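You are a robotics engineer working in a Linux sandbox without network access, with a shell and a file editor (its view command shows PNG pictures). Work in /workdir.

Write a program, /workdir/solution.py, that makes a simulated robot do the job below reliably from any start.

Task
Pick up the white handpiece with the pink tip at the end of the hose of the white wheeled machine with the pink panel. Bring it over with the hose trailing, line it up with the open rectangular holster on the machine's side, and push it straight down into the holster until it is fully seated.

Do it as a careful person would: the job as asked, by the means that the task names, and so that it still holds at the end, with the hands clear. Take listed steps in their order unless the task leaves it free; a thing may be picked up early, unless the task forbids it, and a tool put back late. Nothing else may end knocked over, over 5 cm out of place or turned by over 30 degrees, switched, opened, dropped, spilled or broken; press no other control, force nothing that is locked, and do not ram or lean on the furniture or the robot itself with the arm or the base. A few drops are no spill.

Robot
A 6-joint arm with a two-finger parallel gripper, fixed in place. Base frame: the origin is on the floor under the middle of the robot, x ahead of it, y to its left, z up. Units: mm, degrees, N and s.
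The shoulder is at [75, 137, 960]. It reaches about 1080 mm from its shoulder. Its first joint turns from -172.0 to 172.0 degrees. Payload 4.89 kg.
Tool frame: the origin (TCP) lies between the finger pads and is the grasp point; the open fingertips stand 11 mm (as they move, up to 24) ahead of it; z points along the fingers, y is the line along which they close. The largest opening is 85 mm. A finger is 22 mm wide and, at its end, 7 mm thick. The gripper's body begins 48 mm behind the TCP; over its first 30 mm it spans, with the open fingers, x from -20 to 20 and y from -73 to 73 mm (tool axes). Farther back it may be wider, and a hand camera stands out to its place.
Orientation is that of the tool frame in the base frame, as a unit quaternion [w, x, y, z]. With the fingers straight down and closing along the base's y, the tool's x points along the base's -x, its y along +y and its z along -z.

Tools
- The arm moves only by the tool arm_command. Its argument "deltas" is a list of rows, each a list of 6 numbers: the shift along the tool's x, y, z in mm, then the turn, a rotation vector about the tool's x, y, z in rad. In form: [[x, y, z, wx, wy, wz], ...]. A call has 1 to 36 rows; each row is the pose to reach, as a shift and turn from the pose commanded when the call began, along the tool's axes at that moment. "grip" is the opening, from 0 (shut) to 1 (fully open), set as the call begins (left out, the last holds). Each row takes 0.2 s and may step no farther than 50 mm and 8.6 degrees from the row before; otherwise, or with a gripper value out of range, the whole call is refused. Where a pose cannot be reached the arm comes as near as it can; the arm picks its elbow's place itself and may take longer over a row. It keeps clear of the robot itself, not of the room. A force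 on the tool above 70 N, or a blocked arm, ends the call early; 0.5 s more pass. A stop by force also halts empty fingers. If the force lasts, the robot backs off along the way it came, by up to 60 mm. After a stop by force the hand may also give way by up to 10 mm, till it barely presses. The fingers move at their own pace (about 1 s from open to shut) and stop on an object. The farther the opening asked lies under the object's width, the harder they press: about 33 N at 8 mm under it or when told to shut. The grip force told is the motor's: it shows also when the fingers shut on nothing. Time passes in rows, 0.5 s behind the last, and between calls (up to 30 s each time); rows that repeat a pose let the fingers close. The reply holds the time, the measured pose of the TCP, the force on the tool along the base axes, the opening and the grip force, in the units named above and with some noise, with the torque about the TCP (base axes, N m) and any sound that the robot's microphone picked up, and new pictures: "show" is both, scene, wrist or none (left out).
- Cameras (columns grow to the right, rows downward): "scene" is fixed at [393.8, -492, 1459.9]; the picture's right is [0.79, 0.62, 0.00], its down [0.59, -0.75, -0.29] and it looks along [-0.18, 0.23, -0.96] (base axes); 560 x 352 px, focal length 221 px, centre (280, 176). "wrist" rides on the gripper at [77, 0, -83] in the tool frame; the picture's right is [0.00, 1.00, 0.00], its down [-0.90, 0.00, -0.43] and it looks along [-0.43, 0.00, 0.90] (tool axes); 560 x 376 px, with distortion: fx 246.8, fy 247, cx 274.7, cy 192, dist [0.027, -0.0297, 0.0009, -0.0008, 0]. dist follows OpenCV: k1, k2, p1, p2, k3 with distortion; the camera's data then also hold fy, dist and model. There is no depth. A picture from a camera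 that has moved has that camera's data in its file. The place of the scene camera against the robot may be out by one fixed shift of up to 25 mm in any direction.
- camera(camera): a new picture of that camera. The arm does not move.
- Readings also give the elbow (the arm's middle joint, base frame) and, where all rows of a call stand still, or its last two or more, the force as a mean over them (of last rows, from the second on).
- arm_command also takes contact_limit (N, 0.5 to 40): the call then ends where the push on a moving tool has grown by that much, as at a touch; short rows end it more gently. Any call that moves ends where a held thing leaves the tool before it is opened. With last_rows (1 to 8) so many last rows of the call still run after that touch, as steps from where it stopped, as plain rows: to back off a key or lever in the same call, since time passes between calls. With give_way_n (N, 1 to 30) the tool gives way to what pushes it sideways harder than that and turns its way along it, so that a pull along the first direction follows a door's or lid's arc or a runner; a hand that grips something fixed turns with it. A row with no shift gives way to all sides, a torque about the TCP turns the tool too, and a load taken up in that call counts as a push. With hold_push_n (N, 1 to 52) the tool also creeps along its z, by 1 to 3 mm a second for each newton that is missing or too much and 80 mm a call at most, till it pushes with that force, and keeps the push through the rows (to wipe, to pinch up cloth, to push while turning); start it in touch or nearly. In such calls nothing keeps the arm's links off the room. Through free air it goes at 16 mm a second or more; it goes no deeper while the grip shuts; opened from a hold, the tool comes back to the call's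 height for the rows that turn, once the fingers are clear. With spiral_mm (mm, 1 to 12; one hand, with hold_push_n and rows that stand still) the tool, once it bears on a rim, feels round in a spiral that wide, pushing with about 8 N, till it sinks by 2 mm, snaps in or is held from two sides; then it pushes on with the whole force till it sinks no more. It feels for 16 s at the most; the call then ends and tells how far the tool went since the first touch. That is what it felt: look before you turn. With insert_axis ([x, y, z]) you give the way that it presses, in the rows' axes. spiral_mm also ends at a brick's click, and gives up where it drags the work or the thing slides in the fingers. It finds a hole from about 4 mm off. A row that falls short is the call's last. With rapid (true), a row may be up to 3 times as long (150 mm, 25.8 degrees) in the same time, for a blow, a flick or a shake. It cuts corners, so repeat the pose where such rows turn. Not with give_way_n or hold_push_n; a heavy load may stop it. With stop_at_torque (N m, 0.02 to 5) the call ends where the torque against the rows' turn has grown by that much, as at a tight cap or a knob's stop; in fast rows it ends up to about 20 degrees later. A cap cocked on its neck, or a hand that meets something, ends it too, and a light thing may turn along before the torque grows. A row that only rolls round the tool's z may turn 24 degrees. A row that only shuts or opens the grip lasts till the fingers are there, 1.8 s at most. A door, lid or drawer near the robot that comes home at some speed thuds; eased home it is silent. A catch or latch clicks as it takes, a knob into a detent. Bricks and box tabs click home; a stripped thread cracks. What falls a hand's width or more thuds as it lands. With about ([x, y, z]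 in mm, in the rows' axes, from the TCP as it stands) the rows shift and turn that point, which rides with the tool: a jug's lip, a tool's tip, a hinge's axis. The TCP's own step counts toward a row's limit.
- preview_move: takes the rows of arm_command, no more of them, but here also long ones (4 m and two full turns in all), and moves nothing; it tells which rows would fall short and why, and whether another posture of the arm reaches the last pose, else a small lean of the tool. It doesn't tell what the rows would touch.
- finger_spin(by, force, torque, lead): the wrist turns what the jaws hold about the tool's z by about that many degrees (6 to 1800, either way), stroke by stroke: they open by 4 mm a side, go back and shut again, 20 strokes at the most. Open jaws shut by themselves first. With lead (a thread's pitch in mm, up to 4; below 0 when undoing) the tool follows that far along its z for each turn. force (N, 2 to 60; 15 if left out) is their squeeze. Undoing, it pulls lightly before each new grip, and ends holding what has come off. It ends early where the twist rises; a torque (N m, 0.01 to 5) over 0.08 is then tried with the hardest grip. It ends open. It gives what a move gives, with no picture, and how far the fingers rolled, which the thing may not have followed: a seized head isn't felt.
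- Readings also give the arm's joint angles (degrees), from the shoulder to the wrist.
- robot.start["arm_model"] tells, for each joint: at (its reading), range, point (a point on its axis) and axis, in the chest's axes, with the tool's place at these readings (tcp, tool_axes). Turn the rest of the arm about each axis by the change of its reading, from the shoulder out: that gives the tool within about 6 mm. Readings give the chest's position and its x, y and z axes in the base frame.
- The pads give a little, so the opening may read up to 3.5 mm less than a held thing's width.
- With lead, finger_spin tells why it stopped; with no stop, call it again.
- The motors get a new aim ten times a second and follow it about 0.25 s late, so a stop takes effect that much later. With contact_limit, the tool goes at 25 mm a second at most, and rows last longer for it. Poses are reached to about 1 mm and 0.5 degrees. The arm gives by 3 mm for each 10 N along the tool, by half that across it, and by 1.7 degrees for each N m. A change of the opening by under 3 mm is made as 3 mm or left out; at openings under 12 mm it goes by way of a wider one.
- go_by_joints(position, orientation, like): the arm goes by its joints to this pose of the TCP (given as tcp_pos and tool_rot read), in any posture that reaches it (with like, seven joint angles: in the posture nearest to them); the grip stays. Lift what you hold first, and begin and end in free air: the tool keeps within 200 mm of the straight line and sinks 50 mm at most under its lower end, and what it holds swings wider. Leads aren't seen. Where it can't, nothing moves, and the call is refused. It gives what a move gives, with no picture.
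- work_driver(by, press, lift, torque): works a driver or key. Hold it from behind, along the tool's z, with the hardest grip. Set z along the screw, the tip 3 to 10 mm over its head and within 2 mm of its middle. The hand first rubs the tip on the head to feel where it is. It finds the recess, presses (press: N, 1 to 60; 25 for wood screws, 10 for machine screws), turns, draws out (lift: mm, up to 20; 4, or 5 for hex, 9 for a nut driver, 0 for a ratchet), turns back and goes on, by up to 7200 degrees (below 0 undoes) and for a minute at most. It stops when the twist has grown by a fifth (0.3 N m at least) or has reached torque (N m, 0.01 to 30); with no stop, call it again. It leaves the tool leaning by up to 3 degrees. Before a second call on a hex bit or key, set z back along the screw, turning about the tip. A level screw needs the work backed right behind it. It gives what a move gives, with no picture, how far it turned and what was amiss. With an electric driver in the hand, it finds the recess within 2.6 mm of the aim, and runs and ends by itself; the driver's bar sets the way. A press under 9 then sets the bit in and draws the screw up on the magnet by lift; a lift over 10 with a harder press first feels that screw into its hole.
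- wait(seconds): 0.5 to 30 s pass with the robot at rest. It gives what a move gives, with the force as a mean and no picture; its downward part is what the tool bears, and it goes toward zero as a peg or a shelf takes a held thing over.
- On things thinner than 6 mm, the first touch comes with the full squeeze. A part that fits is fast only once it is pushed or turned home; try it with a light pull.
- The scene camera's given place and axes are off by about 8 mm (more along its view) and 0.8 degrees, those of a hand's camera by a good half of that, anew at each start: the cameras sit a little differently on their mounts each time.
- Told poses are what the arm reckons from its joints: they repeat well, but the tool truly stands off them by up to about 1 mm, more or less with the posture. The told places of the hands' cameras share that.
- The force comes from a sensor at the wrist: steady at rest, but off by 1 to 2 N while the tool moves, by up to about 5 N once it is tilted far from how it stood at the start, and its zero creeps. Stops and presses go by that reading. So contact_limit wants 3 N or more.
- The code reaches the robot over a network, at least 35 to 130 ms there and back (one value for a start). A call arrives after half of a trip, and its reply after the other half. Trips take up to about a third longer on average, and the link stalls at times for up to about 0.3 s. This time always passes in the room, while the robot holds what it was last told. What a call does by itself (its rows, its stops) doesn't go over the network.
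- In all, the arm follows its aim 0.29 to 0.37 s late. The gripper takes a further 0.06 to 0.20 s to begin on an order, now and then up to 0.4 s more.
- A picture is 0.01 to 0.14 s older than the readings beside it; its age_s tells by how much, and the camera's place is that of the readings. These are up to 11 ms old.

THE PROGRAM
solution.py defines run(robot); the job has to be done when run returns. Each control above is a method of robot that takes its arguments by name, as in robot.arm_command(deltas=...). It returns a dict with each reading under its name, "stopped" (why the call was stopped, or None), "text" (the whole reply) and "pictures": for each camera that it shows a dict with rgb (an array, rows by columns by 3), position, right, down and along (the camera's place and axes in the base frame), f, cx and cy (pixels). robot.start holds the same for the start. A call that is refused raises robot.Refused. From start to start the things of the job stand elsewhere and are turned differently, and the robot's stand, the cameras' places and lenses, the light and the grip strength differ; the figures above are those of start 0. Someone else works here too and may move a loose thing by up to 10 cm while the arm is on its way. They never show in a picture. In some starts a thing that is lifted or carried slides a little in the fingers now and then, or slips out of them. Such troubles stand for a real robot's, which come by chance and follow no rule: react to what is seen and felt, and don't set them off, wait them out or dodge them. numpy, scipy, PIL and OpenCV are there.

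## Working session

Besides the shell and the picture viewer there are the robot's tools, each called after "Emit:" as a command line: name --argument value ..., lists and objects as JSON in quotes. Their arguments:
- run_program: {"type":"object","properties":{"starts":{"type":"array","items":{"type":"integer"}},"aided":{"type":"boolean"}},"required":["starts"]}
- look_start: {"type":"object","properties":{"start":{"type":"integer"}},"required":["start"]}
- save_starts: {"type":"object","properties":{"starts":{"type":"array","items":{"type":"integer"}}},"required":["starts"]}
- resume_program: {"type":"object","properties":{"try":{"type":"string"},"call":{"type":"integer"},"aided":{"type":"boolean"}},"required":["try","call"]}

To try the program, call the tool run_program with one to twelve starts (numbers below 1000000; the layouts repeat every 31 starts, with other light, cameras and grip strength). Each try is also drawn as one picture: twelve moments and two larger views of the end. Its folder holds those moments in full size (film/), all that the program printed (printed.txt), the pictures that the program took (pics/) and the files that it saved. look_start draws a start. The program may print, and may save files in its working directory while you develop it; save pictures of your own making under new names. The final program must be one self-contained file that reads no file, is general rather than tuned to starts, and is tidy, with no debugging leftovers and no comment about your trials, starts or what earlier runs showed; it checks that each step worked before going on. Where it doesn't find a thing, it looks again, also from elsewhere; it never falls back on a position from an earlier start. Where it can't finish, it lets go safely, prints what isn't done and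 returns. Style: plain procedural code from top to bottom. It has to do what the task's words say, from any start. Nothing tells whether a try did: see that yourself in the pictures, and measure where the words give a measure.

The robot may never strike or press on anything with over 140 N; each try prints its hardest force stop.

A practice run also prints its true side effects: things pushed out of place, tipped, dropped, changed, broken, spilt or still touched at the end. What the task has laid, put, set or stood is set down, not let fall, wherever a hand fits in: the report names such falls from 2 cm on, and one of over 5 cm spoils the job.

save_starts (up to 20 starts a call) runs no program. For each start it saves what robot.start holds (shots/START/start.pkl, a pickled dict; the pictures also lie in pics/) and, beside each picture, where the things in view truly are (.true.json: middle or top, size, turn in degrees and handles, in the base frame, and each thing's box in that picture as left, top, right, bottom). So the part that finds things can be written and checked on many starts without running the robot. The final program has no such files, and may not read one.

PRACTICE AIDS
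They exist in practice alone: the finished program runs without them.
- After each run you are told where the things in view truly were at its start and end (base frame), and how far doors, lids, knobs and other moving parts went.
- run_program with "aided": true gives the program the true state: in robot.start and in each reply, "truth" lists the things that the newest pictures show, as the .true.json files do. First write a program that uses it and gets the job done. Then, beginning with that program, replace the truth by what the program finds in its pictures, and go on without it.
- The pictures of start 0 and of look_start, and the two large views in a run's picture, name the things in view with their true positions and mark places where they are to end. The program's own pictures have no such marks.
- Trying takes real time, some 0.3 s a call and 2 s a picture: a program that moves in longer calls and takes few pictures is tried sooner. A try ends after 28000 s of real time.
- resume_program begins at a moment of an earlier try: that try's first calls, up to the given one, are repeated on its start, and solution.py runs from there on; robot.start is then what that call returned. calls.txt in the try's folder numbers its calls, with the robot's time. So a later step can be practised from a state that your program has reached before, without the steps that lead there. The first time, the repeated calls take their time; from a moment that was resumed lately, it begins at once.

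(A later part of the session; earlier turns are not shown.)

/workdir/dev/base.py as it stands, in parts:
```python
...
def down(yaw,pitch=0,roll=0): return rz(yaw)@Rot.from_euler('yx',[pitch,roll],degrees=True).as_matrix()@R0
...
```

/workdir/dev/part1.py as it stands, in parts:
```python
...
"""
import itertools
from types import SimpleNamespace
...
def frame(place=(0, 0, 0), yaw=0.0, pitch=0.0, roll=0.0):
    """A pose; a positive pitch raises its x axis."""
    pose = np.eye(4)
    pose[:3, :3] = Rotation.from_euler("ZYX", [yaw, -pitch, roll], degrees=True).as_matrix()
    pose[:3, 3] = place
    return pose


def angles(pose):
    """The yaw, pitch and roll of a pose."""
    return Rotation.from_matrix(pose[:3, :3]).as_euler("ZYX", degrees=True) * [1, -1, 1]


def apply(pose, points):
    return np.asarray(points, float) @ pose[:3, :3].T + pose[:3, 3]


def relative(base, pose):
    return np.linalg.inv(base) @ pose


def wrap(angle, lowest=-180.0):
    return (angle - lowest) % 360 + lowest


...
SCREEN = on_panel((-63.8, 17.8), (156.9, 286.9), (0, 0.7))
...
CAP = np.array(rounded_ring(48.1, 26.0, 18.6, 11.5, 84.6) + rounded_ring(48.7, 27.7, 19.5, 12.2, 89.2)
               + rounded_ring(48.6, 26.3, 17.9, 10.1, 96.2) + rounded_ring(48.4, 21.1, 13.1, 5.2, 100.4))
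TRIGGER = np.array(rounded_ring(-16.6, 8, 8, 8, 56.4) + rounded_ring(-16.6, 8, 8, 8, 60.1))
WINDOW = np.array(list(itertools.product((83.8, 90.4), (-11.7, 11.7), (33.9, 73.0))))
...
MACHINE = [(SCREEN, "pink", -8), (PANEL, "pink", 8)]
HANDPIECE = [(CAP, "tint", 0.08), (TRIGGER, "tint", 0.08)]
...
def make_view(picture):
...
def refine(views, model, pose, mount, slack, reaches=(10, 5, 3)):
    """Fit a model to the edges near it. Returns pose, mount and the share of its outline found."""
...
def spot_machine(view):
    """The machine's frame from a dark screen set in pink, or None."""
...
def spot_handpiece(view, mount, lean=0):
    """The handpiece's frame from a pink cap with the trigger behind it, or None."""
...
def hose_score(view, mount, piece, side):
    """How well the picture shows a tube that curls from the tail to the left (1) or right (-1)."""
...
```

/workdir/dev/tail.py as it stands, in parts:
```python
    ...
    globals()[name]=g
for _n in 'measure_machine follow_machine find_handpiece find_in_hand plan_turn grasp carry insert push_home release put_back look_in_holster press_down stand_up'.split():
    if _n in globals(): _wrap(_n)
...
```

```bash
cd /workdir && for d in runs/023_*; do echo $d; cat $d/res.txt | sed 's/|50//g'; done
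```

```text
runs/023_start1
(80, -30, -190) True 0,-1,-8|7,-41,20  1,-1,-7|-4,-47,44  4,-2,-8|-14,-72,86  7,-2,-7|-1,-80,97  7,0,-7|20,-97,77  6,3,-5|29,-51,44  3,3,-6|28,-28,40  0,2,-5|1,4,53  -2,1,-7|33,6,37  -1,0,-6|1,63,41
(120, -30, -190) True 1,-1,-7|-6,-32,23  3,-1,-7|6,-71,51  4,1,-7|25,-80,45  2,2,-6|48,-59,25  1,2,-6|42,-17,24  0,2,-5|32,17,33  -1,1,-5|14,21,46  -2,-1,-4|-15,41,71  -1,1,-6|25,34,43  -1,-1,-6|8,51,42
(80, 10, -190) True 0,0,-6|-11,-29,10  3,-1,-6|-17,-67,53  5,1,-6|22,-96,54  3,3,-4|35,-58,34  1,4,-4|34,-12,27  0,3,-3|22,22,35  -2,1,-4|5,38,54  -2,-1,-4|-26,52,84  -1,0,-6|24,52,48  -1,0,-6|6,46,44
(45, -30, -190) True 1,0,-2|-19,39,5  4,-2,-1|-48,-10,89  5,0,-1|-25,-1,79  3,1,-1|-4,25,55  1,2,-1|-8,24,51  0,2,0|3,46,56  -1,0,0|-10,57,70  -1,-2,0|-32,51,96  -1,1,-7|42,9,34  -1,0,-6|5,62,44
runs/023_start12
(80, -30, -190) True 2,0,-7|-10,-27,-18  0,0,-7|-16,-7,-1  -1,0,-6|-11,-2,-9  0,0,-6|-3,-8,-21  0,0,-7|-18,-10,-20  -1,1,-6|-3,4,-8
(120, -30, -190) True 2,1,-7|-14,-41,-24  -1,0,-7|-11,-8,-3  -1,0,-6|-6,-2,-8  0,0,-7|-7,-10,-21  0,0,-7|-11,-7,-20  -1,1,-6|0,6,-7
(80, 10, -190) True 2,1,-7|-12,-32,-19  0,0,-7|-10,-8,-2  0,0,-7|-5,-4,-16  1,0,-6|3,-16,-28  1,-1,-7|-11,-14,-20  -1,1,-6|4,11,-7
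(45, -30, -190) True 1,1,-6|-5,-11,-5  -1,0,-6|-3,10,3  -1,1,-6|4,6,-13  0,0,-6|15,-5,-26  0,-1,-7|-8,-3,-19  -1,1,-7|8,13,-7
runs/023_start17
(80, -30, -190) True 2,-1,-7|9,-48,29  0,0,-6|8,-17,9  -1,-1,-6|5,-3,13  0,-2,-6|3,-5,32  1,-1,-6|-4,-5,40  0,-1,-5|-15,-3,50  0,-1,-6|-3,7,44  0,-2,-4|-40,36,46
(120, -30, -190) True 2,-1,-7|14,-39,22  0,-1,-6|15,-5,6  -1,-1,-6|0,4,13  0,-1,-6|0,-3,28  0,0,-5|-12,-10,38  0,-1,-5|-15,-3,48  -1,-1,-6|-5,3,44  0,-3,-4|-39,36,49
(80, 10, -190) True 0,0,-6|1,-31,9  0,-1,-6|19,-24,13  -1,-1,-6|2,-3,15  0,-1,-6|-1,-5,31  1,-1,-6|-2,-10,41  1,-1,-5|-16,-7,53  0,-1,-6|-3,9,46  0,-3,-4|-38,45,47
(45, -30, -190) True 0,-1,-6|5,-31,12  -1,-1,-6|15,-16,6  -1,-2,-5|0,2,16  1,-2,-5|-1,-5,34  2,-1,-5|-2,-18,46  1,0,-4|-3,-3,55  0,-1,-6|-10,11,44  0,-3,-4|-41,36,49
runs/023_start18
(80, -30, -190) True 1,-1,-7|6,-34,21  2,-1,-7|6,-48,46  1,-1,-5|-32,-16,57  3,-2,-4|-43,-37,83  5,-1,-4|-36,-66,86  6,2,-2|-6,-58,72  3,3,-2|4,-30,59  1,2,-2|5,1,59  0,1,-5|42,6,52  -2,-1,-5|15,45,44
(120, -30, -190) False 1,-2,-6|-6,45,-54|52  3,1,-7|23,18,-4|46  3,1,-7|23,18,-4|46  3,1,-7|23,18,-4|46  3,1,-7|23,18,-4|46  3,1,-7|23,18,-4|46  3,1,-7|23,18,-4|46  3,1,-7|23,18,-4|46  3,1,-7|23,18,-4|46  3,1,-7|23,18,-4|46
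runs/023_start7
(80, -30, -190) True 1,0,-7|-7,-34,-14  1,0,-7|-9,-41,-23  1,0,-7|-18,-43,-28  3,-1,-6|-4,-44,-44  3,-2,-6|-6,-51,-38  3,-2,-8|-37,-67,-31  2,1,-8|-8,-37,-45
(120, -30, -190) True 0,0,-7|-10,-27,-11  1,0,-7|-18,-44,-19  1,0,-7|-20,-39,-22  3,-1,-7|-6,-49,-40  3,-2,-6|-8,-55,-40  3,-1,-8|-40,-66,-29  2,1,-7|-3,-44,-45
(80, 10, -190) True 0,0,-7|-12,-33,-7  0,1,-7|-2,-44,-25  2,1,-6|7,-40,-51  4,0,-6|12,-52,-54  4,-2,-6|-4,-57,-41  3,-2,-8|-34,-83,-32  2,1,-7|-9,-50,-46
(45, -30, -190) True 0,0,-7|0,-21,-10  0,1,-5|11,-11,-30  1,1,-5|22,-15,-49  3,0,-5|22,-29,-55  3,-2,-5|13,-38,-44  2,-2,-8|-34,-72,-30  2,1,-8|-5,-40,-46
runs/023_start9
(80, -30, -190) True 0,-1,-7|8,-36,13  1,-2,-6|-7,-23,50  3,-3,-6|-35,-29,89  6,-3,-5|-35,-48,104  7,2,-5|-21,-62,67  5,4,-4|-7,-62,38  1,5,-5|-9,-45,28  1,4,-7|24,-54,31  -1,0,-4|-38,30,42
(120, -30, -190) True 0,0,-7|10,-23,2  1,-1,-7|12,-41,23  2,-2,-6|-29,-23,65  4,-2,-5|-49,-41,75  5,0,-4|-34,-44,64  3,3,-4|-23,-47,47  0,3,-5|2,-30,46  0,2,-6|8,-22,51  -1,-1,-5|-22,33,51
(80, 10, -190) True 0,0,-7|9,-16,-3  1,-2,-5|-31,-9,54  3,-2,-4|-38,-14,77  3,-1,-4|-34,-30,70  4,1,-3|-24,-36,57  2,3,-4|-10,-29,41  0,3,-4|-14,-12,43  0,2,-6|9,-10,45  -1,-1,-6|-16,33,54
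(45, -30, -190) True 1,0,-3|16,6,-3  1,-3,-5|-29,2,68  2,-2,-3|-47,7,78  3,-1,-3|-39,0,64  4,1,-1|-43,10,62|51  4,10,5|24,-29,76|51  -2,14,14|52,-16,112|54  -1,0,-7|21,0,35|49  -1,-1,-6|-14,20,52|48
```

```bash
cd /workdir && cat > dev/part2.py <<'E'


# ---------------------------------------------------------------- the arm

GRIP = np.array([33.0, 0, 63])     # where the fingers take the head, in the handpiece's frame
HANDLE = np.array([-55.0, 0, 57])  # the top of the handle, well behind the trigger
CAP_TOP = np.array([48.0, 0, 100])
TAIL, NOSE = -85.0, 78.0           # the ends of the handpiece's underside
SHUT_TIPS = 24.0                   # how far the shut fingertips stand ahead of the TCP
SHOULDER = np.array([75.0, 137.0])
TRAVEL_HEIGHT = 1050.0             # clear of the machine and its hose mast
STILL = [0.0] * 6


def tool_pose(job):
    pose = frame(job.now["tcp_pos"])
    pose[:3, :3] = Rotation.from_quat(np.roll(job.now["tool_rot"], -1)).as_matrix()
    return pose


def hand_place(job):
    return np.array(job.now["tcp_pos"], float)


def hand_yaw(job):
    """The hand's heading, which points away from its camera, with whole turns of the wrist."""
    joints = job.now["joint angles"]
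    return wrap(angles(tool_pose(job))[0] - 180, joints[0] - joints[-1] - 180)


def hand_force(job):
    return np.array(job.now.get("mean force") or job.now["wrist_force"], float)


def command(job, rows, **options):
    """Run rows; tells whether they ran to their end."""
    job.now = job.robot.arm_command(deltas=rows, **options)
    return not job.now["stopped"]


def move(job, place, yaw=None, step=40, turn=8, rest=2, **options):
    """Go straight to a place, fingers down; tells whether the hand got there."""
    yaw = hand_yaw(job) if yaw is None else yaw
    for _ in range(6):
        start = tool_pose(job)
        shift = place - start[:3, 3]
        swing = np.array([yaw - hand_yaw(job), -angles(start)[1], wrap(180 - angles(start)[2])])
        count = int(np.ceil(max(np.linalg.norm(shift) / step, np.abs(swing).sum() / turn, 1)))
        rows = []
        for share in np.arange(1, min(count, 20) + 1) / count:
            goal = relative(start, frame(start[:3, 3] + share * shift, *(angles(start) + share * swing)))
            rows.append([*goal[:3, 3].tolist(), *Rotation.from_matrix(goal[:3, :3]).as_rotvec().tolist()])
        if not command(job, rows + rows[-1:] * rest * (count <= 20), **options):
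            return False
        if count <= 20 and np.linalg.norm(place - hand_place(job)) < 8 and abs(yaw - hand_yaw(job)) < 5:
            return True
    return False


def rise(job, height, **options):
    return move(job, hand_place(job) + [0, 0, height], **options)


def travel(job, place, yaw):
    """Go to a place with an empty hand: up, across and down."""
    if np.linalg.norm((place - hand_place(job))[:2]) > 130 or abs(yaw - hand_yaw(job)) > 30:
        if hand_place(job)[2] < TRAVEL_HEIGHT - 60:
            rise(job, TRAVEL_HEIGHT - hand_place(job)[2], rest=0)
        if place[2] < TRAVEL_HEIGHT - 60 and not move(job, np.r_[place[:2], TRAVEL_HEIGHT - 50], yaw, rest=0):
            return False
    return move(job, place, yaw)


def open_to(job, width):
    if job.now["gripper_width"] < width - 2:
        command(job, [STILL] * 5, grip=width / 85)


def shut(job):
    command(job, [STILL] * 7, grip=0)


def look(job):
    return make_view(job.robot.camera(camera="wrist")["pictures"]["wrist"])


def look_from(job, place, yaw):
    """A picture from a place and heading in the machine's frame."""
    travel(job, apply(job.machine, place), angles(job.machine)[0] + yaw)
    return look(job)


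# ---------------------------------------------------------------- finding things

def measure_machine(job, guess):
    """Seeing the panel from three sides tells its place apart from the camera's mounting error."""
    if guess is None or np.linalg.norm(apply(guess, SCREEN.mean(0))[:2] - SHOULDER) > 900:
        return False
    job.machine = guess
    views = [look_from(job, place, yaw) for place, yaw in
             (((0, 170, 280), 0), ((20, 260, 260), -85), ((30, 170, 240), -165))]
    slack = (8, 8, 0, 2, 0, 0, 2.5, 2.5, 2.5, 0.3, 0.3, 0.3)
    job.machine, mount, share = refine(views, MACHINE, guess, np.eye(4), slack, (12, 6, 3, 3))
    if share > 0.5:
        job.mount = mount
    return share > 0.5


def find_machine(job):
    """Look from where the hand is, then from places all over the space ahead."""
    view = look(job) if job.machine is None else look_from(job, (0, 170, 280), 0)
    if measure_machine(job, spot_machine(view)):
        return True
    for x, y in itertools.product((620, 450, 720), (-50, -300, 200, -550, 450)):
        travel(job, np.array([x, y, TRAVEL_HEIGHT]), 0)
        if measure_machine(job, spot_machine(look(job))):
            return True
    return False


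def follow_machine(job, view):
    """The machine is on wheels, so its place is taken anew from what shows of the panel."""
    pose, _, share = refine([view], MACHINE, job.machine, job.mount, (6, 6, 0, 0.7, 0, 0), (16, 6, 3))
    if share > 0.4:
        job.machine = pose
    return share


def find_handpiece(job):
    """The handpiece's pose and the picture it was found in, looking from several sides."""
    for x, y, yaw in ((0, -220, 0), (80, -220, -165), (60, -130, -90), (-120, -150, 0), (60, -400, 0), (40, 0, 0)):
        view = look_from(job, (x, y, 250), yaw)
        piece = spot_handpiece(view, job.mount)
        if piece is not None and np.linalg.norm(relative(job.machine, piece)[:3, 3] - [0, -250, -100]) < 380:
            return piece, view
    return None, None


def find_in_hand(job, view):
    """The pose of the held handpiece, which may have pivoted or slid between the pads, or None."""
    model = [(CAP - GRIP, "tint", 0.08),
             (WINDOW - GRIP, "blue", 0.04) if job.flip else (TRIGGER - GRIP, "tint", 0.08)]
    as_taken = tool_pose(job) @ frame(yaw=180 + job.flip, roll=180)
    slides = ((0, 0), (0, -11), (8, 0), (-8, 0), (0, -24), (0, -40))
    best, best_share = None, 0.5
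    for (x, z), pitch in itertools.product(slides, (0, 10, -10, 20, -20, 30, -32, -44)):
        guess = as_taken @ frame((x, 0, z), pitch=pitch)
        pose, _, share = refine([view], model, guess, job.mount, (4, 1.5, 4, 2.5, 15, 1), (20, 8, 4))
        if share > best_share:
            best, best_share = pose @ frame(-GRIP), share
        if best_share > 0.8:
            break
    return best


def look_in_holster(job):
    """The pose of a handpiece that lies in the holster, seen from two places, or None."""
    ahead = 1 if job.end_yaw == 0 else -1
    views = [look_from(job, (ahead * x, 0, 205), job.end_yaw) for x in (-10, 80)]
    follow_machine(job, views[0])
    for view in views:
        piece = spot_handpiece(view, job.mount, lean=10)
        if piece is not None:
            piece = refine(views, HANDPIECE, piece, job.mount, (5, 5, 5, 5, 8, 8), (8, 4, 3))[0]
            if in_holster(job, piece):
                return piece
    return None


def end_heights(job, piece):
    """How far the tail and the nose stand over the holster's floor."""
    return apply(relative(job.machine, piece), [[TAIL, 0, 0], [NOSE, 0, 0]])[:, 2]


def in_holster(job, piece):
    x, y, _ = relative(job.machine, piece)[:3, 3]
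    return abs(x) < 25 and abs(y) < 12 and abs(end_heights(job, piece).min()) < 14


# ---------------------------------------------------------------- the steps

def plan_turn(job, piece, view):
    """Choose the way round that leaves the springy hose trailing clear of the machine's side.

    The holster takes the handpiece either way round. Sets job.flip (180 where the camera has to
    be on the head's side for the wrist's range) and the hand's heading over the holster, and
    returns its heading for the grasp.
    """
    lying = relative(job.machine, piece)
    heading = wrap(angles(lying)[0], -115)
    camera_x, camera_y, _ = apply(lying, GRIP + [80, 0, 0])
    no_room_at_head = camera_y > -70 and abs(camera_x) < 130 and heading < 130
    job.flip, job.end_yaw = (0 if heading < 55 or no_room_at_head else 180), 0
    if job.flip and heading > 115:
        if heading > 205 or hose_score(view, job.mount, piece, -1) > hose_score(view, job.mount, piece, 1):
            job.end_yaw = -180
    return angles(job.machine)[0] + heading - job.flip


def holding(job):
    return 35 < job.now["gripper_width"] < 58


def well_held(job):
    """Whether the pads are on the head's flat sides, where they were meant to be."""
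    piece = find_in_hand(job, look(job)) if 47 < job.now["gripper_width"] < 53 else None
    return piece is not None and np.linalg.norm(apply(piece, GRIP) - hand_place(job)) < 8


def grasp(job, piece, yaw):
    """Come down on the head, following it if it has been moved, and shut the fingers on it."""
    height = 130
    for _ in range(8):
        if not travel(job, apply(piece, GRIP) + [0, 0, height], yaw):
            return False
        view = look(job)
        seen, _, share = refine([view], HANDPIECE, piece, job.mount, (8, 8, 8, 4, 0, 0))
        if share < 0.6:
            seen = spot_handpiece(view, job.mount)
        if seen is None and height == 130:
            return False
        if seen is None:
            height = 130
            rise(job, 70)
            continue
        turned = wrap(angles(seen)[0] - yaw - job.flip)
        moved = np.linalg.norm(apply(seen, GRIP) - apply(piece, GRIP))
        if abs(turned) > 25 or moved > 25:
            return False
        piece, yaw = seen, yaw + turned
        if height == 60 and moved < 5:
            break
        height = 60
    else:
        return False
    if not move(job, apply(piece, GRIP), yaw, step=10, rest=1, contact_limit=8):
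        return False
    shut(job)
    job.route = [(hand_place(job), yaw)]
    return well_held(job)


def carry_to(job, place, yaw, step):
    """One leg with the handpiece in hand, noted so that it can be gone back along."""
    arrived = move(job, place, yaw, step, turn=5)
    if not arrived and holding(job) and "left the tool" in str(job.now["stopped"]):
        arrived = move(job, place, yaw, step, turn=5)  # it only slid, and is still held
    job.route.append((hand_place(job), hand_yaw(job)))
    snagged = np.linalg.norm(hand_force(job)[:2]) > 13
    return arrived and holding(job) and not snagged


def carry(job):
    """Lift it till the hose can pass beneath, turn it beside the machine and bring it over."""
    start, start_yaw = job.route[0]
    end_yaw = angles(job.machine)[0] + job.end_yaw

    def to_grip(yaw):
        return apply(frame(yaw=yaw + job.flip), [GRIP[0], 0, 0])

    lifted = start + [0, 0, 115]
    if not (rise(job, 45, step=12) and well_held(job) and carry_to(job, lifted, start_yaw, 15)):
        return False
    middle = lifted - to_grip(start_yaw)
    beside = np.r_[apply(job.machine, (-15, -200, 0))[:2], lifted[2]]
    legs = int(abs(end_yaw - start_yaw) // 40) + 1
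    for share in np.arange(1, legs + 1) / legs:
        yaw = start_yaw + share * (end_yaw - start_yaw)
        if not carry_to(job, middle + min(1, 2 * share) * (beside - middle) + to_grip(yaw), yaw, 15):
            return False
    return all(carry_to(job, apply(job.machine, (x, y, GRIP[2] + 100)) + to_grip(end_yaw), end_yaw, 20)
               for x, y in ((-15, -190), (0, 0)))


def insert(job):
    """Line up and lower it. If it hangs askew, its low end goes in first and the floor levels it."""
    def over_floor(height, pitch):
        end = np.array([TAIL if pitch > 0 else NOSE, 0, 0])
        seat = job.machine @ frame(yaw=job.end_yaw + job.flip)
        return apply(seat @ frame(end + [0, 0, height], pitch=pitch), grip - end)

    for _ in range(8):
        view = look(job)
        follow_machine(job, view)
        piece = find_in_hand(job, view)
        if piece is None or not holding(job):
            return False
        pitch, grip = angles(piece)[1], relative(piece, tool_pose(job))[:3, 3]
        skew = wrap(angles(relative(job.machine, piece))[0] - job.end_yaw - job.flip)
        yaw = hand_yaw(job) - skew
        lined_up = np.linalg.norm(over_floor(40, pitch) - hand_place(job)) < 6 and abs(skew) < 3
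        if not move(job, over_floor(40, pitch), yaw, step=10):
            return False
        if not lined_up:
            continue
        move(job, over_floor(0, pitch), yaw, step=4, rest=0, contact_limit=15)
        if hand_place(job)[2] < over_floor(15, pitch)[2]:
            if abs(pitch) > 3:
                move(job, over_floor(0, pitch / 2), yaw, step=4, rest=0, contact_limit=25)
            move(job, over_floor(-4, 0), yaw, step=4, rest=0, contact_limit=25)
            piece = find_in_hand(job, look(job))
            if piece is not None and in_holster(job, piece):
                return True
        move(job, over_floor(55, pitch), yaw, step=10)
    return False


def push_home(job):
    """Push straight down till the full force has come, then ease off."""
    for _ in range(3):
        command(job, [STILL] * 18, hold_push_n=52)
        pushed = hand_force(job)[2] > 36
        if pushed:
            break
    command(job, [STILL] * 10, hold_push_n=4)
    return pushed


def press_down(job, piece):
    """Push a handpiece that lies in the holster home, with the shut fingertips on its higher end."""
    tail, nose = end_heights(job, piece)
    touch = apply(piece, HANDLE if tail > nose - 5 else CAP_TOP) + [0, 0, SHUT_TIPS]
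    shut(job)
    pushed = False
    if (travel(job, touch + [0, 0, 90], angles(job.machine)[0] + job.end_yaw)
            and move(job, touch + [0, 0, 10], step=10, rest=0, contact_limit=8)):
        if not move(job, touch - [0, 0, 25], step=3, rest=0, contact_limit=10):
            pushed = push_home(job)
        rise(job, 12, step=1, rest=0)
    rise(job, 110, step=15)
    open_to(job, 85)
    return pushed


def release(job):
    """Let go without spreading the fingers against the machine's side, and lift the hand clear."""
    job.route = []
    open_to(job, 55)
    open_to(job, 62)
    rise(job, 12, step=3, rest=0)
    open_to(job, 72)
    rise(job, min(130, TRAVEL_HEIGHT - hand_place(job)[2]), step=10)
    open_to(job, 85)


def put_back(job):
    """Go back the way it came, which unwinds the hose, and set down whatever is still held."""
    if job.route and job.now["gripper_width"] > 25:
        for place, yaw in job.route[:0:-1]:
            move(job, place, yaw, step=20, turn=5, rest=0)
        move(job, *job.route[0], step=8, rest=0, contact_limit=12)
    release(job)


def finish(job, pushed):
    """Check the seat, and press again where the hose has raised an end. None if it isn't in."""
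    for presses_left in (2, 1, 0):
        piece = look_in_holster(job)
        if piece is None:
            return None
        tail, nose = end_heights(job, piece)
        flat = tail < (1.5 if presses_left == 2 else 4) and nose < 5
        if (pushed and flat) or not presses_left:
            return pushed and tail + nose < 12
        pushed = press_down(job, piece) or pushed


def do_job(job):
    """Returns what is left undone, or None."""
    problem = None
    for _ in range(7):
        if not find_machine(job):
            return "the machine was not found"
        piece, view = find_handpiece(job)
        if piece is None:
            problem = "the handpiece was not found"
            continue
        pushed = False
        if not in_holster(job, piece):
            if not (grasp(job, piece, plan_turn(job, piece, view)) and carry(job) and insert(job)):
                problem = "the handpiece could not be brought into the holster"
                put_back(job)
                continue
            pushed = push_home(job)
            release(job)
        seated = finish(job, pushed)
        if seated is not None:
            return None if seated else "the handpiece is in the holster but not fully seated"
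        problem = "the handpiece did not stay in the holster"
    return problem


def run(robot):
    job = SimpleNamespace(robot=robot, now=robot.start, mount=np.eye(4), machine=None, route=[], flip=0, end_yaw=0)
    try:
        problem = do_job(job)
    except robot.Refused as refusal:
        problem = f"a move was refused ({refusal})"
        with contextlib.suppress(robot.Refused):
            put_back(job)
    print(f"Not done: {problem}." if problem else "The handpiece is seated in its holster.")
E
sed -i 's/^import itertools$/import contextlib\nimport itertools/' dev/part1.py; sed -i "s/press_down stand_up/press_down stand_up well_held finish/" dev/tail.py
cat > dev/sum.py <<'E'
import sys,glob,re
for d in sorted(glob.glob('runs/%s_*'%sys.argv[1]),key=lambda d:int(d.split('start')[1])):
    L=open(d+'/out.txt').read().splitlines()
    plan=[l.split()[2:] for l in L if '< plan_turn' in l]
    fails=[l.strip()[2:].split()[0] for l in L if re.search(r'< \w+ (False|None None)',l) or '< find_in_hand None' in l or '< look_in_holster None' in l]
    stops=[l.strip()[:4]+l.split('stopped')[1][10:40] for l in L if 'stopped' in l and 'force on the tool changed' not in l]
    inc=False; F=0;T=0;W=[]
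    for l in L:
        if '> carry' in l: inc=True
        if '< carry' in l: inc=False
        m=re.search(r'F\[(.*?)\] T\[(.*?)\] w([\d.]+)',l)
        if inc and m:
            f=[float(x) for x in m[1].split()]; t=[float(x) for x in m[2].split()]
            F=max(F,(f[0]**2+f[1]**2)**.5); T=max(T,abs(t[2])); W.append(float(m[3]))
    fm=[float(l.split()[2]) for l in L if '< follow_machine' in l]
    hp=[l.split('look')[1] for l in L if 'look hp' in l][-1:]
    est=[l.split('look_in_holster')[1].strip() for l in L if '< look_in_holster' in l][-1:]
    print(d[9:],' '.join('%.0f/%s/%s'%(float(p[0]),p[2],p[4]) for p in plan),'F%.0f Tz%.0f w%.0f-%.0f'%(F,T,min(W or [0]),max(W or [0])),'fm%.2f'%min(fm or [9]),'press%d'%sum('< press_down' in l for l in L),*fails,*stops,*(hp or est),'|',open(d+'/printed.txt').read().strip()[:60].replace('The handpiece is seated in its holster.','ok'))
E
cat dev/part1.py dev/part2.py dev/tail.py > solution.py; python3 -c "import solution"
```

```text
(no output)
```

Emit:
run_program --starts '[31,32,35,37,40,42,44,46,47,48,49,50]' --aided true

```text
start 31: the program ran to its end; ended at 87 s after 45 calls; force stops 0; side effects: none; picture: runs/024_start31/film.png
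truly, at the start (base frame, mm): light pulse handpiece middle [666.0, -407.0, 712.0], turned 67.0 degrees; handpiece holster top [674.0, -191.0, 779.0], turned -90.0 degrees; light pulse machine ready button middle [575.0, -41.0, 789.0], slid to -0.0 (shut 0.0, open 4.0); light pulse machine plus button middle [575.0, 69.0, 789.0], slid to -0.0 (shut 0.0, open 4.0); light pulse machine minus button middle [575.0, 109.0, 789.0], slid to -0.0 (shut 0.0, open 4.0); handpiece hose middle [715.0, -243.0, 672.0]
truly, at the end (base frame, mm): light pulse handpiece middle [674.0, -195.0, 829.0], turned -85.0 degrees; handpiece holster top [674.0, -191.0, 779.0], turned -91.0 degrees; handpiece trigger button middle [657.0, -197.0, 834.0], slid to -0.0 (shut 0.0, open 4.0); light pulse machine ready button middle [575.0, -41.0, 789.0], slid to -0.0 (shut 0.0, open 4.0); handpiece hose middle [581.0, -239.0, 725.0]; light pulse machine plus button middle [577.0, 69.0, 789.0], slid to -0.0 (shut 0.0, open 4.0); light pulse machine minus button middle [577.0, 109.0, 789.0], slid to -0.0 (shut 0.0, open 4.0)
truly, parts that move: light pulse machine ready button slides from 0 (shut) to 4 (open) mm: -0 at the start, -0 to -0 on the way, -0 at the end; light pulse machine plus button slides from 0 (shut) to 4 (open) mm: -0 at the start, -0 to -0 on the way, -0 at the end; light pulse machine minus button slides from 0 (shut) to 4 (open) mm: -0 at the start, -0 to -0 on the way, -0 at the end; handpiece trigger button slides from 0 (shut) to 4 (open) mm: -0 at the start, -0 to -0 on the way, -0 at the end; stool seat turns from 0 (shut) to 360 (open) degrees: -0 at the start, -0 to -0 on the way, -0 at the end
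The handpiece is seated in its holster.

start 32: the program ran to its end; ended at 124 s after 64 calls; force stops 0; side effects: none; picture: runs/024_start32/film.png
truly, at the start (base frame, mm): light pulse handpiece middle [665.0, -556.0, 712.0], turned 122.0 degrees; handpiece holster top [642.0, -258.0, 779.0], turned -96.0 degrees
truly, at the end (base frame, mm): light pulse handpiece middle [642.0, -265.0, 829.0], turned -89.0 degrees; handpiece holster top [646.0, -261.0, 779.0], turned -95.0 degrees; handpiece trigger button middle [625.0, -265.0, 834.0], slid to -0.0 (shut 0.0, open 4.0); light pulse machine ready button middle [559.0, -104.0, 789.0], slid to -0.0 (shut 0.0, open 4.0); handpiece hose middle [507.0, -265.0, 673.0]; light pulse machine plus button middle [569.0, 6.0, 789.0], slid to -0.0 (shut 0.0, open 4.0); light pulse machine minus button middle [572.0, 46.0, 789.0], slid to -0.0 (shut 0.0, open 4.0)
truly, parts that move: light pulse machine minus button slides from 0 (shut) to 4 (open) mm: -0 at the start, -0 to -0 on the way, -0 at the end; light pulse machine plus button slides from 0 (shut) to 4 (open) mm: -0 at the start, -0 to -0 on the way, -0 at the end; light pulse machine ready button slides from 0 (shut) to 4 (open) mm: -0 at the start, -0 to -0 on the way, -0 at the end; handpiece trigger button slides from 0 (shut) to 4 (open) mm: -0 at the start, -0 to -0 on the way, -0 at the end
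The handpiece is seated in its holster.

start 35: the program ran to its end; ended at 84 s after 48 calls; force stops 0; side effects: none; picture: runs/024_start35/film.png
truly, at the start (base frame, mm): light pulse handpiece middle [694.0, -458.0, 712.0], turned -11.0 degrees; handpiece holster top [693.0, -192.0, 779.0], turned -84.0 degrees; charging dock middle [-2913.0, -828.0, 894.0], turned -104.0 degrees; light pulse machine plus button middle [568.0, 56.0, 789.0], slid to -0.0 (shut 0.0, open 4.0); light pulse machine minus button middle [564.0, 96.0, 789.0], slid to -0.0 (shut 0.0, open 4.0); handpiece hose middle [542.0, -364.0, 622.0]
truly, at the end (base frame, mm): light pulse handpiece middle [684.0, -197.0, 829.0], turned 90.0 degrees; handpiece holster top [693.0, -192.0, 779.0], turned -84.0 degrees; charging dock middle [-2913.0, -828.0, 894.0], turned -104.0 degrees; handpiece trigger button middle [701.0, -197.0, 834.0], slid to -0.0 (shut 0.0, open 4.0); light pulse machine ready button middle [579.0, -54.0, 789.0], slid to -0.0 (shut 0.0, open 4.0); handpiece hose middle [635.0, -275.0, 720.0]; light pulse machine plus button middle [568.0, 56.0, 789.0], slid to -0.0 (shut 0.0, open 4.0); light pulse machine minus button middle [564.0, 95.0, 789.0], slid to -0.0 (shut 0.0, open 4.0)
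truly, parts that move: light pulse machine plus button slides from 0 (shut) to 4 (open) mm: -0 at the start, -0 to -0 on the way, -0 at the end; light pulse machine minus button slides from 0 (shut) to 4 (open) mm: -0 at the start, -0 to -0 on the way, -0 at the end; light pulse machine ready button slides from 0 (shut) to 4 (open) mm: -0 at the start, -0 to -0 on the way, -0 at the end; handpiece trigger button slides from 0 (shut) to 4 (open) mm: -0 at the start, -0 to -0 on the way, -0 at the end
The handpiece is seated in its holster.

start 37: the program ran to its end; ended at 75 s after 43 calls; force stops 0; side effects: none; picture: runs/024_start37/film.png
truly, at the start (base frame, mm): light pulse handpiece middle [735.0, -294.0, 712.0], turned 57.0 degrees; charging dock middle [-2986.0, -586.0, 894.0], turned 9.0 degrees
truly, at the end (base frame, mm): light pulse handpiece middle [732.0, -145.0, 829.0], turned 86.0 degrees; handpiece holster top [736.0, -140.0, 779.0], turned -88.0 degrees; charging dock middle [-2986.0, -586.0, 894.0], turned 9.0 degrees; handpiece trigger button middle [749.0, -146.0, 834.0], slid to -0.0 (shut 0.0, open 4.0); light pulse machine ready button middle [631.0, 5.0, 789.0], slid to -0.0 (shut 0.0, open 4.0); handpiece hose middle [682.0, -215.0, 724.0]; light pulse machine plus button middle [627.0, 115.0, 789.0], slid to -0.0 (shut 0.0, open 4.0); light pulse machine minus button middle [625.0, 155.0, 789.0], slid to -0.0 (shut 0.0, open 4.0)
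truly, parts that move: light pulse machine plus button slides from 0 (shut) to 4 (open) mm: -0 at the start, -0 to -0 on the way, -0 at the end; light pulse machine minus button slides from 0 (shut) to 4 (open) mm: -0 at the start, -0 to -0 on the way, -0 at the end; light pulse machine ready button slides from 0 (shut) to 4 (open) mm: -0 at the start, -0 to -0 on the way, -0 at the end; handpiece trigger button slides from 0 (shut) to 4 (open) mm: -0 at the start, -0 to -0 on the way, -0 at the end
The handpiece is seated in its holster.

start 40: the program ran to its end; ended at 172 s after 91 calls; force stops 0; side effects: none; picture: runs/024_start40/film.png
truly, at the start (base frame, mm): light pulse handpiece middle [762.0, -381.0, 712.0], turned 126.0 degrees; handpiece holster top [640.0, -158.0, 779.0], turned -90.0 degrees; charging dock middle [-3148.0, -525.0, 894.0], turned -89.0 degrees; light pulse machine ready button middle [540.0, -9.0, 789.0], slid to -0.0 (shut 0.0, open 4.0); light pulse machine plus button middle [540.0, 101.0, 789.0], slid to -0.0 (shut 0.0, open 4.0); light pulse machine minus button middle [540.0, 141.0, 789.0], slid to -0.0 (shut 0.0, open 4.0)
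truly, at the end (base frame, mm): light pulse handpiece middle [636.0, -153.0, 831.0], turned -85.0 degrees; handpiece holster top [641.0, -152.0, 779.0], turned -90.0 degrees; charging dock middle [-3148.0, -525.0, 894.0], turned -89.0 degrees; handpiece trigger button middle [619.0, -154.0, 836.0], slid to -0.0 (shut 0.0, open 4.0); light pulse machine ready button middle [541.0, -3.0, 789.0], slid to -0.0 (shut 0.0, open 4.0); handpiece hose middle [545.0, -183.0, 709.0]; light pulse machine plus button middle [541.0, 107.0, 789.0], slid to -0.0 (shut 0.0, open 4.0); light pulse machine minus button middle [541.0, 147.0, 789.0], slid to -0.0 (shut 0.0, open 4.0)
truly, parts that move: light pulse machine ready button slides from 0 (shut) to 4 (open) mm: -0 at the start, -0 to -0 on the way, -0 at the end; light pulse machine plus button slides from 0 (shut) to 4 (open) mm: -0 at the start, -0 to -0 on the way, -0 at the end; light pulse machine minus button slides from 0 (shut) to 4 (open) mm: -0 at the start, -0 to -0 on the way, -0 at the end; handpiece trigger button slides from 0 (shut) to 4 (open) mm: -0 at the start, -0 to -0 on the way, -0 at the end
The handpiece is seated in its holster.

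start 42: the program ran to its end; ended at 82 s after 47 calls; force stops 0; side effects: none; picture: runs/024_start42/film.png
truly, at the start (base frame, mm): light pulse handpiece middle [651.0, -546.0, 712.0], turned -142.0 degrees; handpiece holster top [692.0, -308.0, 779.0], turned -97.0 degrees; charging dock middle [-2919.0, -247.0, 894.0], turned 78.0 degrees
truly, at the end (base frame, mm): light pulse handpiece middle [703.0, -311.0, 829.0], turned -97.0 degrees; handpiece holster top [693.0, -309.0, 779.0], turned -97.0 degrees; charging dock middle [-2919.0, -247.0, 894.0], turned 78.0 degrees; handpiece trigger button middle [686.0, -309.0, 834.0], slid to -0.0 (shut 0.0, open 4.0); light pulse machine ready button middle [611.0, -149.0, 789.0], slid to -0.0 (shut 0.0, open 4.0); light pulse machine plus button middle [623.0, -40.0, 789.0], slid to -0.0 (shut 0.0, open 4.0); light pulse machine minus button middle [628.0, 0.0, 789.0], slid to -0.0 (shut 0.0, open 4.0); handpiece hose middle [509.0, -255.0, 635.0]
truly, parts that move: light pulse machine plus button slides from 0 (shut) to 4 (open) mm: -0 at the start, -0 to -0 on the way, -0 at the end; light pulse machine minus button slides from 0 (shut) to 4 (open) mm: -0 at the start, -0 to -0 on the way, -0 at the end; light pulse machine ready button slides from 0 (shut) to 4 (open) mm: -0 at the start, -0 to -0 on the way, -0 at the end; handpiece trigger button slides from 0 (shut) to 4 (open) mm: -0 at the start, -0 to -0 on the way, -0 at the end
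The handpiece is seated in its holster.

start 44: the program ran to its end; ended at 179 s after 106 calls; force stops 0; side effects: none; picture: runs/024_start44/film.png
truly, at the start (base frame, mm): light pulse handpiece middle [767.0, -475.0, 712.0], turned -45.0 degrees; handpiece holster top [666.0, -240.0, 779.0], turned -91.0 degrees; light pulse machine minus button middle [570.0, 61.0, 789.0], slid to -0.0 (shut 0.0, open 4.0); light pulse machine plus button middle [569.0, 21.0, 789.0], slid to -0.0 (shut 0.0, open 4.0); light pulse machine ready button middle [568.0, -89.0, 789.0], slid to -0.0 (shut 0.0, open 4.0)
truly, at the end (base frame, mm): light pulse handpiece middle [668.0, -240.0, 831.0], turned -86.0 degrees; handpiece holster top [668.0, -239.0, 779.0], turned -91.0 degrees; handpiece trigger button middle [651.0, -241.0, 836.0], slid to -0.0 (shut 0.0, open 4.0); light pulse machine ready button middle [569.0, -89.0, 789.0], slid to -0.0 (shut 0.0, open 4.0); light pulse machine plus button middle [571.0, 21.0, 789.0], slid to -0.0 (shut 0.0, open 4.0); light pulse machine minus button middle [571.0, 61.0, 789.0], slid to -0.0 (shut 0.0, open 4.0); handpiece hose middle [457.0, -215.0, 656.0]
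truly, parts that move: light pulse machine minus button slides from 0 (shut) to 4 (open) mm: -0 at the start, -0 to -0 on the way, -0 at the end; light pulse machine plus button slides from 0 (shut) to 4 (open) mm: -0 at the start, -0 to -0 on the way, -0 at the end; light pulse machine ready button slides from 0 (shut) to 4 (open) mm: -0 at the start, -0 to -0 on the way, -0 at the end; handpiece trigger button slides from 0 (shut) to 4 (open) mm: -0 at the start, -0 to -0 on the way, -0 at the end
The handpiece is seated in its holster.

start 46: the program ran to its end; ended at 80 s after 46 calls; force stops 0; side effects: none; picture: runs/024_start46/film.png
truly, at the start (base frame, mm): light pulse handpiece middle [754.0, -317.0, 712.0], turned 176.0 degrees; handpiece holster top [689.0, -132.0, 779.0], turned -87.0 degrees; light pulse machine minus button middle [576.0, 162.0, 789.0], slid to -0.0 (shut 0.0, open 4.0); light pulse machine plus button middle [577.0, 122.0, 789.0], slid to -0.0 (shut 0.0, open 4.0); light pulse machine ready button middle [582.0, 12.0, 789.0], slid to -0.0 (shut 0.0, open 4.0)
truly, at the end (base frame, mm): light pulse handpiece middle [700.0, -132.0, 831.0], turned -92.0 degrees; handpiece holster top [690.0, -133.0, 779.0], turned -87.0 degrees; handpiece trigger button middle [683.0, -132.0, 836.0], slid to -0.0 (shut 0.0, open 4.0); light pulse machine ready button middle [583.0, 10.0, 789.0], slid to -0.0 (shut 0.0, open 4.0); light pulse machine plus button middle [577.0, 120.0, 789.0], slid to -0.0 (shut 0.0, open 4.0); light pulse machine minus button middle [575.0, 160.0, 789.0], slid to -0.0 (shut 0.0, open 4.0); handpiece hose middle [518.0, -104.0, 632.0]
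truly, parts that move: light pulse machine minus button slides from 0 (shut) to 4 (open) mm: -0 at the start, -0 to -0 on the way, -0 at the end; light pulse machine plus button slides from 0 (shut) to 4 (open) mm: -0 at the start, -0 to -0 on the way, -0 at the end; light pulse machine ready button slides from 0 (shut) to 4 (open) mm: -0 at the start, -0 to -0 on the way, -0 at the end; handpiece trigger button slides from 0 (shut) to 4 (open) mm: -0 at the start, -0 to -0 on the way, -0 at the end
The handpiece is seated in its holster.

start 47: the program ran to its end; ended at 82 s after 47 calls; force stops 0; side effects: none; picture: runs/024_start47/film.png
truly, at the start (base frame, mm): light pulse handpiece middle [762.0, -437.0, 712.0], turned -137.0 degrees; handpiece holster top [750.0, -170.0, 779.0], turned -84.0 degrees; charging dock middle [-2811.0, -886.0, 894.0], turned 12.0 degrees; light pulse machine plus button middle [623.0, 77.0, 789.0], slid to -0.0 (shut 0.0, open 4.0); light pulse machine minus button middle [619.0, 117.0, 789.0], slid to -0.0 (shut 0.0, open 4.0); light pulse machine ready button middle [635.0, -33.0, 789.0], slid to -0.0 (shut 0.0, open 4.0)
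truly, at the end (base frame, mm): light pulse handpiece middle [755.0, -170.0, 829.0], turned -84.0 degrees; handpiece holster top [751.0, -170.0, 779.0], turned -84.0 degrees; charging dock middle [-2811.0, -886.0, 894.0], turned 12.0 degrees; handpiece trigger button middle [738.0, -171.0, 834.0], slid to -0.0 (shut 0.0, open 4.0); light pulse machine ready button middle [635.0, -33.0, 789.0], slid to -0.0 (shut 0.0, open 4.0); light pulse machine plus button middle [623.0, 77.0, 789.0], slid to -0.0 (shut 0.0, open 4.0); light pulse machine minus button middle [619.0, 117.0, 789.0], slid to -0.0 (shut 0.0, open 4.0); handpiece hose middle [556.0, -159.0, 635.0]
truly, parts that move: light pulse machine plus button slides from 0 (shut) to 4 (open) mm: -0 at the start, -0 to -0 on the way, -0 at the end; light pulse machine minus button slides from 0 (shut) to 4 (open) mm: -0 at the start, -0 to -0 on the way, -0 at the end; light pulse machine ready button slides from 0 (shut) to 4 (open) mm: -0 at the start, -0 to -0 on the way, -0 at the end; handpiece trigger button slides from 0 (shut) to 4 (open) mm: -0 at the start, -0 to -0 on the way, -0 at the end
The handpiece is seated in its holster.

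start 48: the program ran to its end; ended at 113 s after 59 calls; force stops 0; side effects: none; picture: runs/024_start48/film.png
truly, at the start (base frame, mm): light pulse handpiece middle [825.0, -344.0, 712.0], turned 73.0 degrees; handpiece holster top [672.0, -86.0, 779.0], turned -83.0 degrees; light pulse machine plus button middle [541.0, 159.0, 789.0], slid to -0.0 (shut 0.0, open 4.0); light pulse machine minus button middle [537.0, 199.0, 789.0], slid to -0.0 (shut 0.0, open 4.0); light pulse machine ready button middle [555.0, 50.0, 789.0], slid to -0.0 (shut 0.0, open 4.0)
truly, at the end (base frame, mm): light pulse handpiece middle [677.0, -90.0, 829.0], turned -77.0 degrees; handpiece holster top [675.0, -86.0, 779.0], turned -83.0 degrees; handpiece trigger button middle [661.0, -93.0, 834.0], slid to -0.0 (shut 0.0, open 4.0); light pulse machine ready button middle [556.0, 49.0, 789.0], slid to -0.0 (shut 0.0, open 4.0); handpiece hose middle [602.0, -125.0, 707.0]; light pulse machine plus button middle [542.0, 158.0, 789.0], slid to -0.0 (shut 0.0, open 4.0); light pulse machine minus button middle [537.0, 198.0, 789.0], slid to -0.0 (shut 0.0, open 4.0)
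truly, parts that move: light pulse machine plus button slides from 0 (shut) to 4 (open) mm: -0 at the start, -0 to -0 on the way, -0 at the end; light pulse machine minus button slides from 0 (shut) to 4 (open) mm: -0 at the start, -0 to -0 on the way, -0 at the end; light pulse machine ready button slides from 0 (shut) to 4 (open) mm: -0 at the start, -0 to -0 on the way, -0 at the end; handpiece trigger button slides from 0 (shut) to 4 (open) mm: -0 at the start, -0 to -0 on the way, -0 at the end
The handpiece is seated in its holster.

start 49: the program ran to its end; ended at 124 s after 64 calls; force stops 0; side effects: none; picture: runs/024_start49/film.png
truly, at the start (base frame, mm): light pulse handpiece middle [741.0, -521.0, 712.0], turned 139.0 degrees; handpiece holster top [649.0, -252.0, 779.0], turned -94.0 degrees; charging dock middle [-3007.0, -311.0, 894.0], turned -83.0 degrees
truly, at the end (base frame, mm): light pulse handpiece middle [648.0, -258.0, 829.0], turned -87.0 degrees; handpiece holster top [653.0, -254.0, 779.0], turned -93.0 degrees; charging dock middle [-3007.0, -311.0, 894.0], turned -83.0 degrees; handpiece trigger button middle [631.0, -259.0, 834.0], slid to -0.0 (shut 0.0, open 4.0); light pulse machine ready button middle [560.0, -100.0, 789.0], slid to -0.0 (shut 0.0, open 4.0); light pulse machine plus button middle [566.0, 10.0, 789.0], slid to -0.0 (shut 0.0, open 4.0); handpiece hose middle [508.0, -256.0, 661.0]; light pulse machine minus button middle [568.0, 50.0, 789.0], slid to -0.0 (shut 0.0, open 4.0)
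truly, parts that move: light pulse machine ready button slides from 0 (shut) to 4 (open) mm: -0 at the start, -0 to -0 on the way, -0 at the end; light pulse machine plus button slides from 0 (shut) to 4 (open) mm: -0 at the start, -0 to -0 on the way, -0 at the end; light pulse machine minus button slides from 0 (shut) to 4 (open) mm: -0 at the start, -0 to -0 on the way, -0 at the end; handpiece trigger button slides from 0 (shut) to 4 (open) mm: -0 at the start, -0 to -0 on the way, -0 at the end
The handpiece is seated in its holster.

start 50: the program ran to its end; ended at 116 s after 62 calls; force stops 0; side effects: none; picture: runs/024_start50/film.png
truly, at the start (base frame, mm): light pulse handpiece middle [697.0, -520.0, 712.0], turned -48.0 degrees; handpiece holster top [657.0, -235.0, 779.0], turned -94.0 degrees; handpiece hose middle [488.0, -367.0, 627.0]; handpiece trigger button middle [685.0, -531.0, 717.0], slid to -0.0 (shut 0.0, open 4.0)
truly, at the end (base frame, mm): light pulse handpiece middle [659.0, -234.0, 831.0], turned -89.0 degrees; handpiece holster top [658.0, -233.0, 779.0], turned -94.0 degrees; handpiece trigger button middle [642.0, -234.0, 836.0], slid to -0.0 (shut 0.0, open 4.0); light pulse machine ready button middle [569.0, -77.0, 789.0], slid to -0.0 (shut 0.0, open 4.0); light pulse machine plus button middle [577.0, 32.0, 789.0], slid to -0.0 (shut 0.0, open 4.0); light pulse machine minus button middle [580.0, 72.0, 789.0], slid to -0.0 (shut 0.0, open 4.0); handpiece hose middle [462.0, -200.0, 649.0]
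truly, parts that move: handpiece trigger button slides from 0 (shut) to 4 (open) mm: -0 at the start, -0 to -0 on the way, -0 at the end; light pulse machine plus button slides from 0 (shut) to 4 (open) mm: -0 at the start, -0 to -0 on the way, -0 at the end; light pulse machine ready button slides from 0 (shut) to 4 (open) mm: -0 at the start, -0 to -0 on the way, -0 at the end; light pulse machine minus button slides from 0 (shut) to 4 (open) mm: -0 at the start, -0 to -0 on the way, -0 at the end
The handpiece is seated in its holster.
```

```bash
cd /workdir && python3 dev/sum.py 024
```

```text
start31 -23/180/-180 F3 Tz39 w50-50 fm0.78 press0  hp[-0.5 -4.7 50. ] yaw 5 tilt 0 up[0 0] holster[-0.5 -0.7] | ok
start32 32/180/-180 F8 Tz109 w50-50 fm0.85 press1 measure_machine  hp[-1.2 -6.  50. ] yaw 6 tilt 0 up[0 0] holster[ 2.4 -1.7] | ok
start35 -100/180/0 F4 Tz47 w50-50 fm0.92 press0 measure_machine  hp[-9.8 -3.9 50. ] yaw 174 tilt 0 up[0 0] holster[-0.4  0.2] | ok
start37 -34/180/0 F2 Tz17 w50-50 fm0.83 press0  hp[-4.9 -4.8 50. ] yaw 174 tilt 0 up[0 0] holster[-0.7  0. ] | ok
start40 35/180/-180 37/180/-180 F6 Tz89 w50-51 fm0.85 press1 well_held carry  hp[-4.5  4.2 52. ] yaw 5 tilt 5 up[-1  5] holster[0.5 5.2] | ok
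start42 -51/0/0 F3 Tz44 w50-50 fm0.86 press0 measure_machine  hp[10.7 -1.3 50. ] yaw -1 tilt 0 up[0 0] holster[ 0.5 -0.4] | ok
start44 45/0/0 42/0/0 44/0/0 F3 Tz86 w25-50 fm0.90 press0 measure_machine carry carry #21  the held thing left the tool; #51  the held thing left the tool;  hp[ 1.7 -1.  52. ] yaw 5 tilt 5 up[-1  5] holster[ 1.7 -0. ] | ok
start46 -94/0/0 F4 Tz81 w50-50 fm0.95 press0  hp[10.6  0.1 52. ] yaw -5 tilt 5 up[-1 -5] holster[ 0.6 -0.4] | ok
start47 -47/0/0 F2 Tz49 w50-50 fm0.94 press0  hp[ 4.6 -0.3 50. ] yaw -0 tilt 0 up[0 0] holster[0.6 0.2] | ok
start48 -17/180/-180 F3 Tz49 w50-50 fm0.87 press1  hp[ 2.6 -5.9 50. ] yaw 6 tilt 0 up[0 0] holster[ 1.1 -1.6] | ok
start49 49/180/-180 F7 Tz99 w50-50 fm0.80 press1 measure_machine  hp[-3.  -5.8 50. ] yaw 6 tilt 0 up[0 0] holster[ 1.8 -1.5] | ok
start50 42/0/0 F3 Tz86 w50-50 fm0.92 press1 measure_machine  hp[ 1.8 -0.3 52. ] yaw 5 tilt 5 up[-1  5] holster[0.8 0.7] | ok
```

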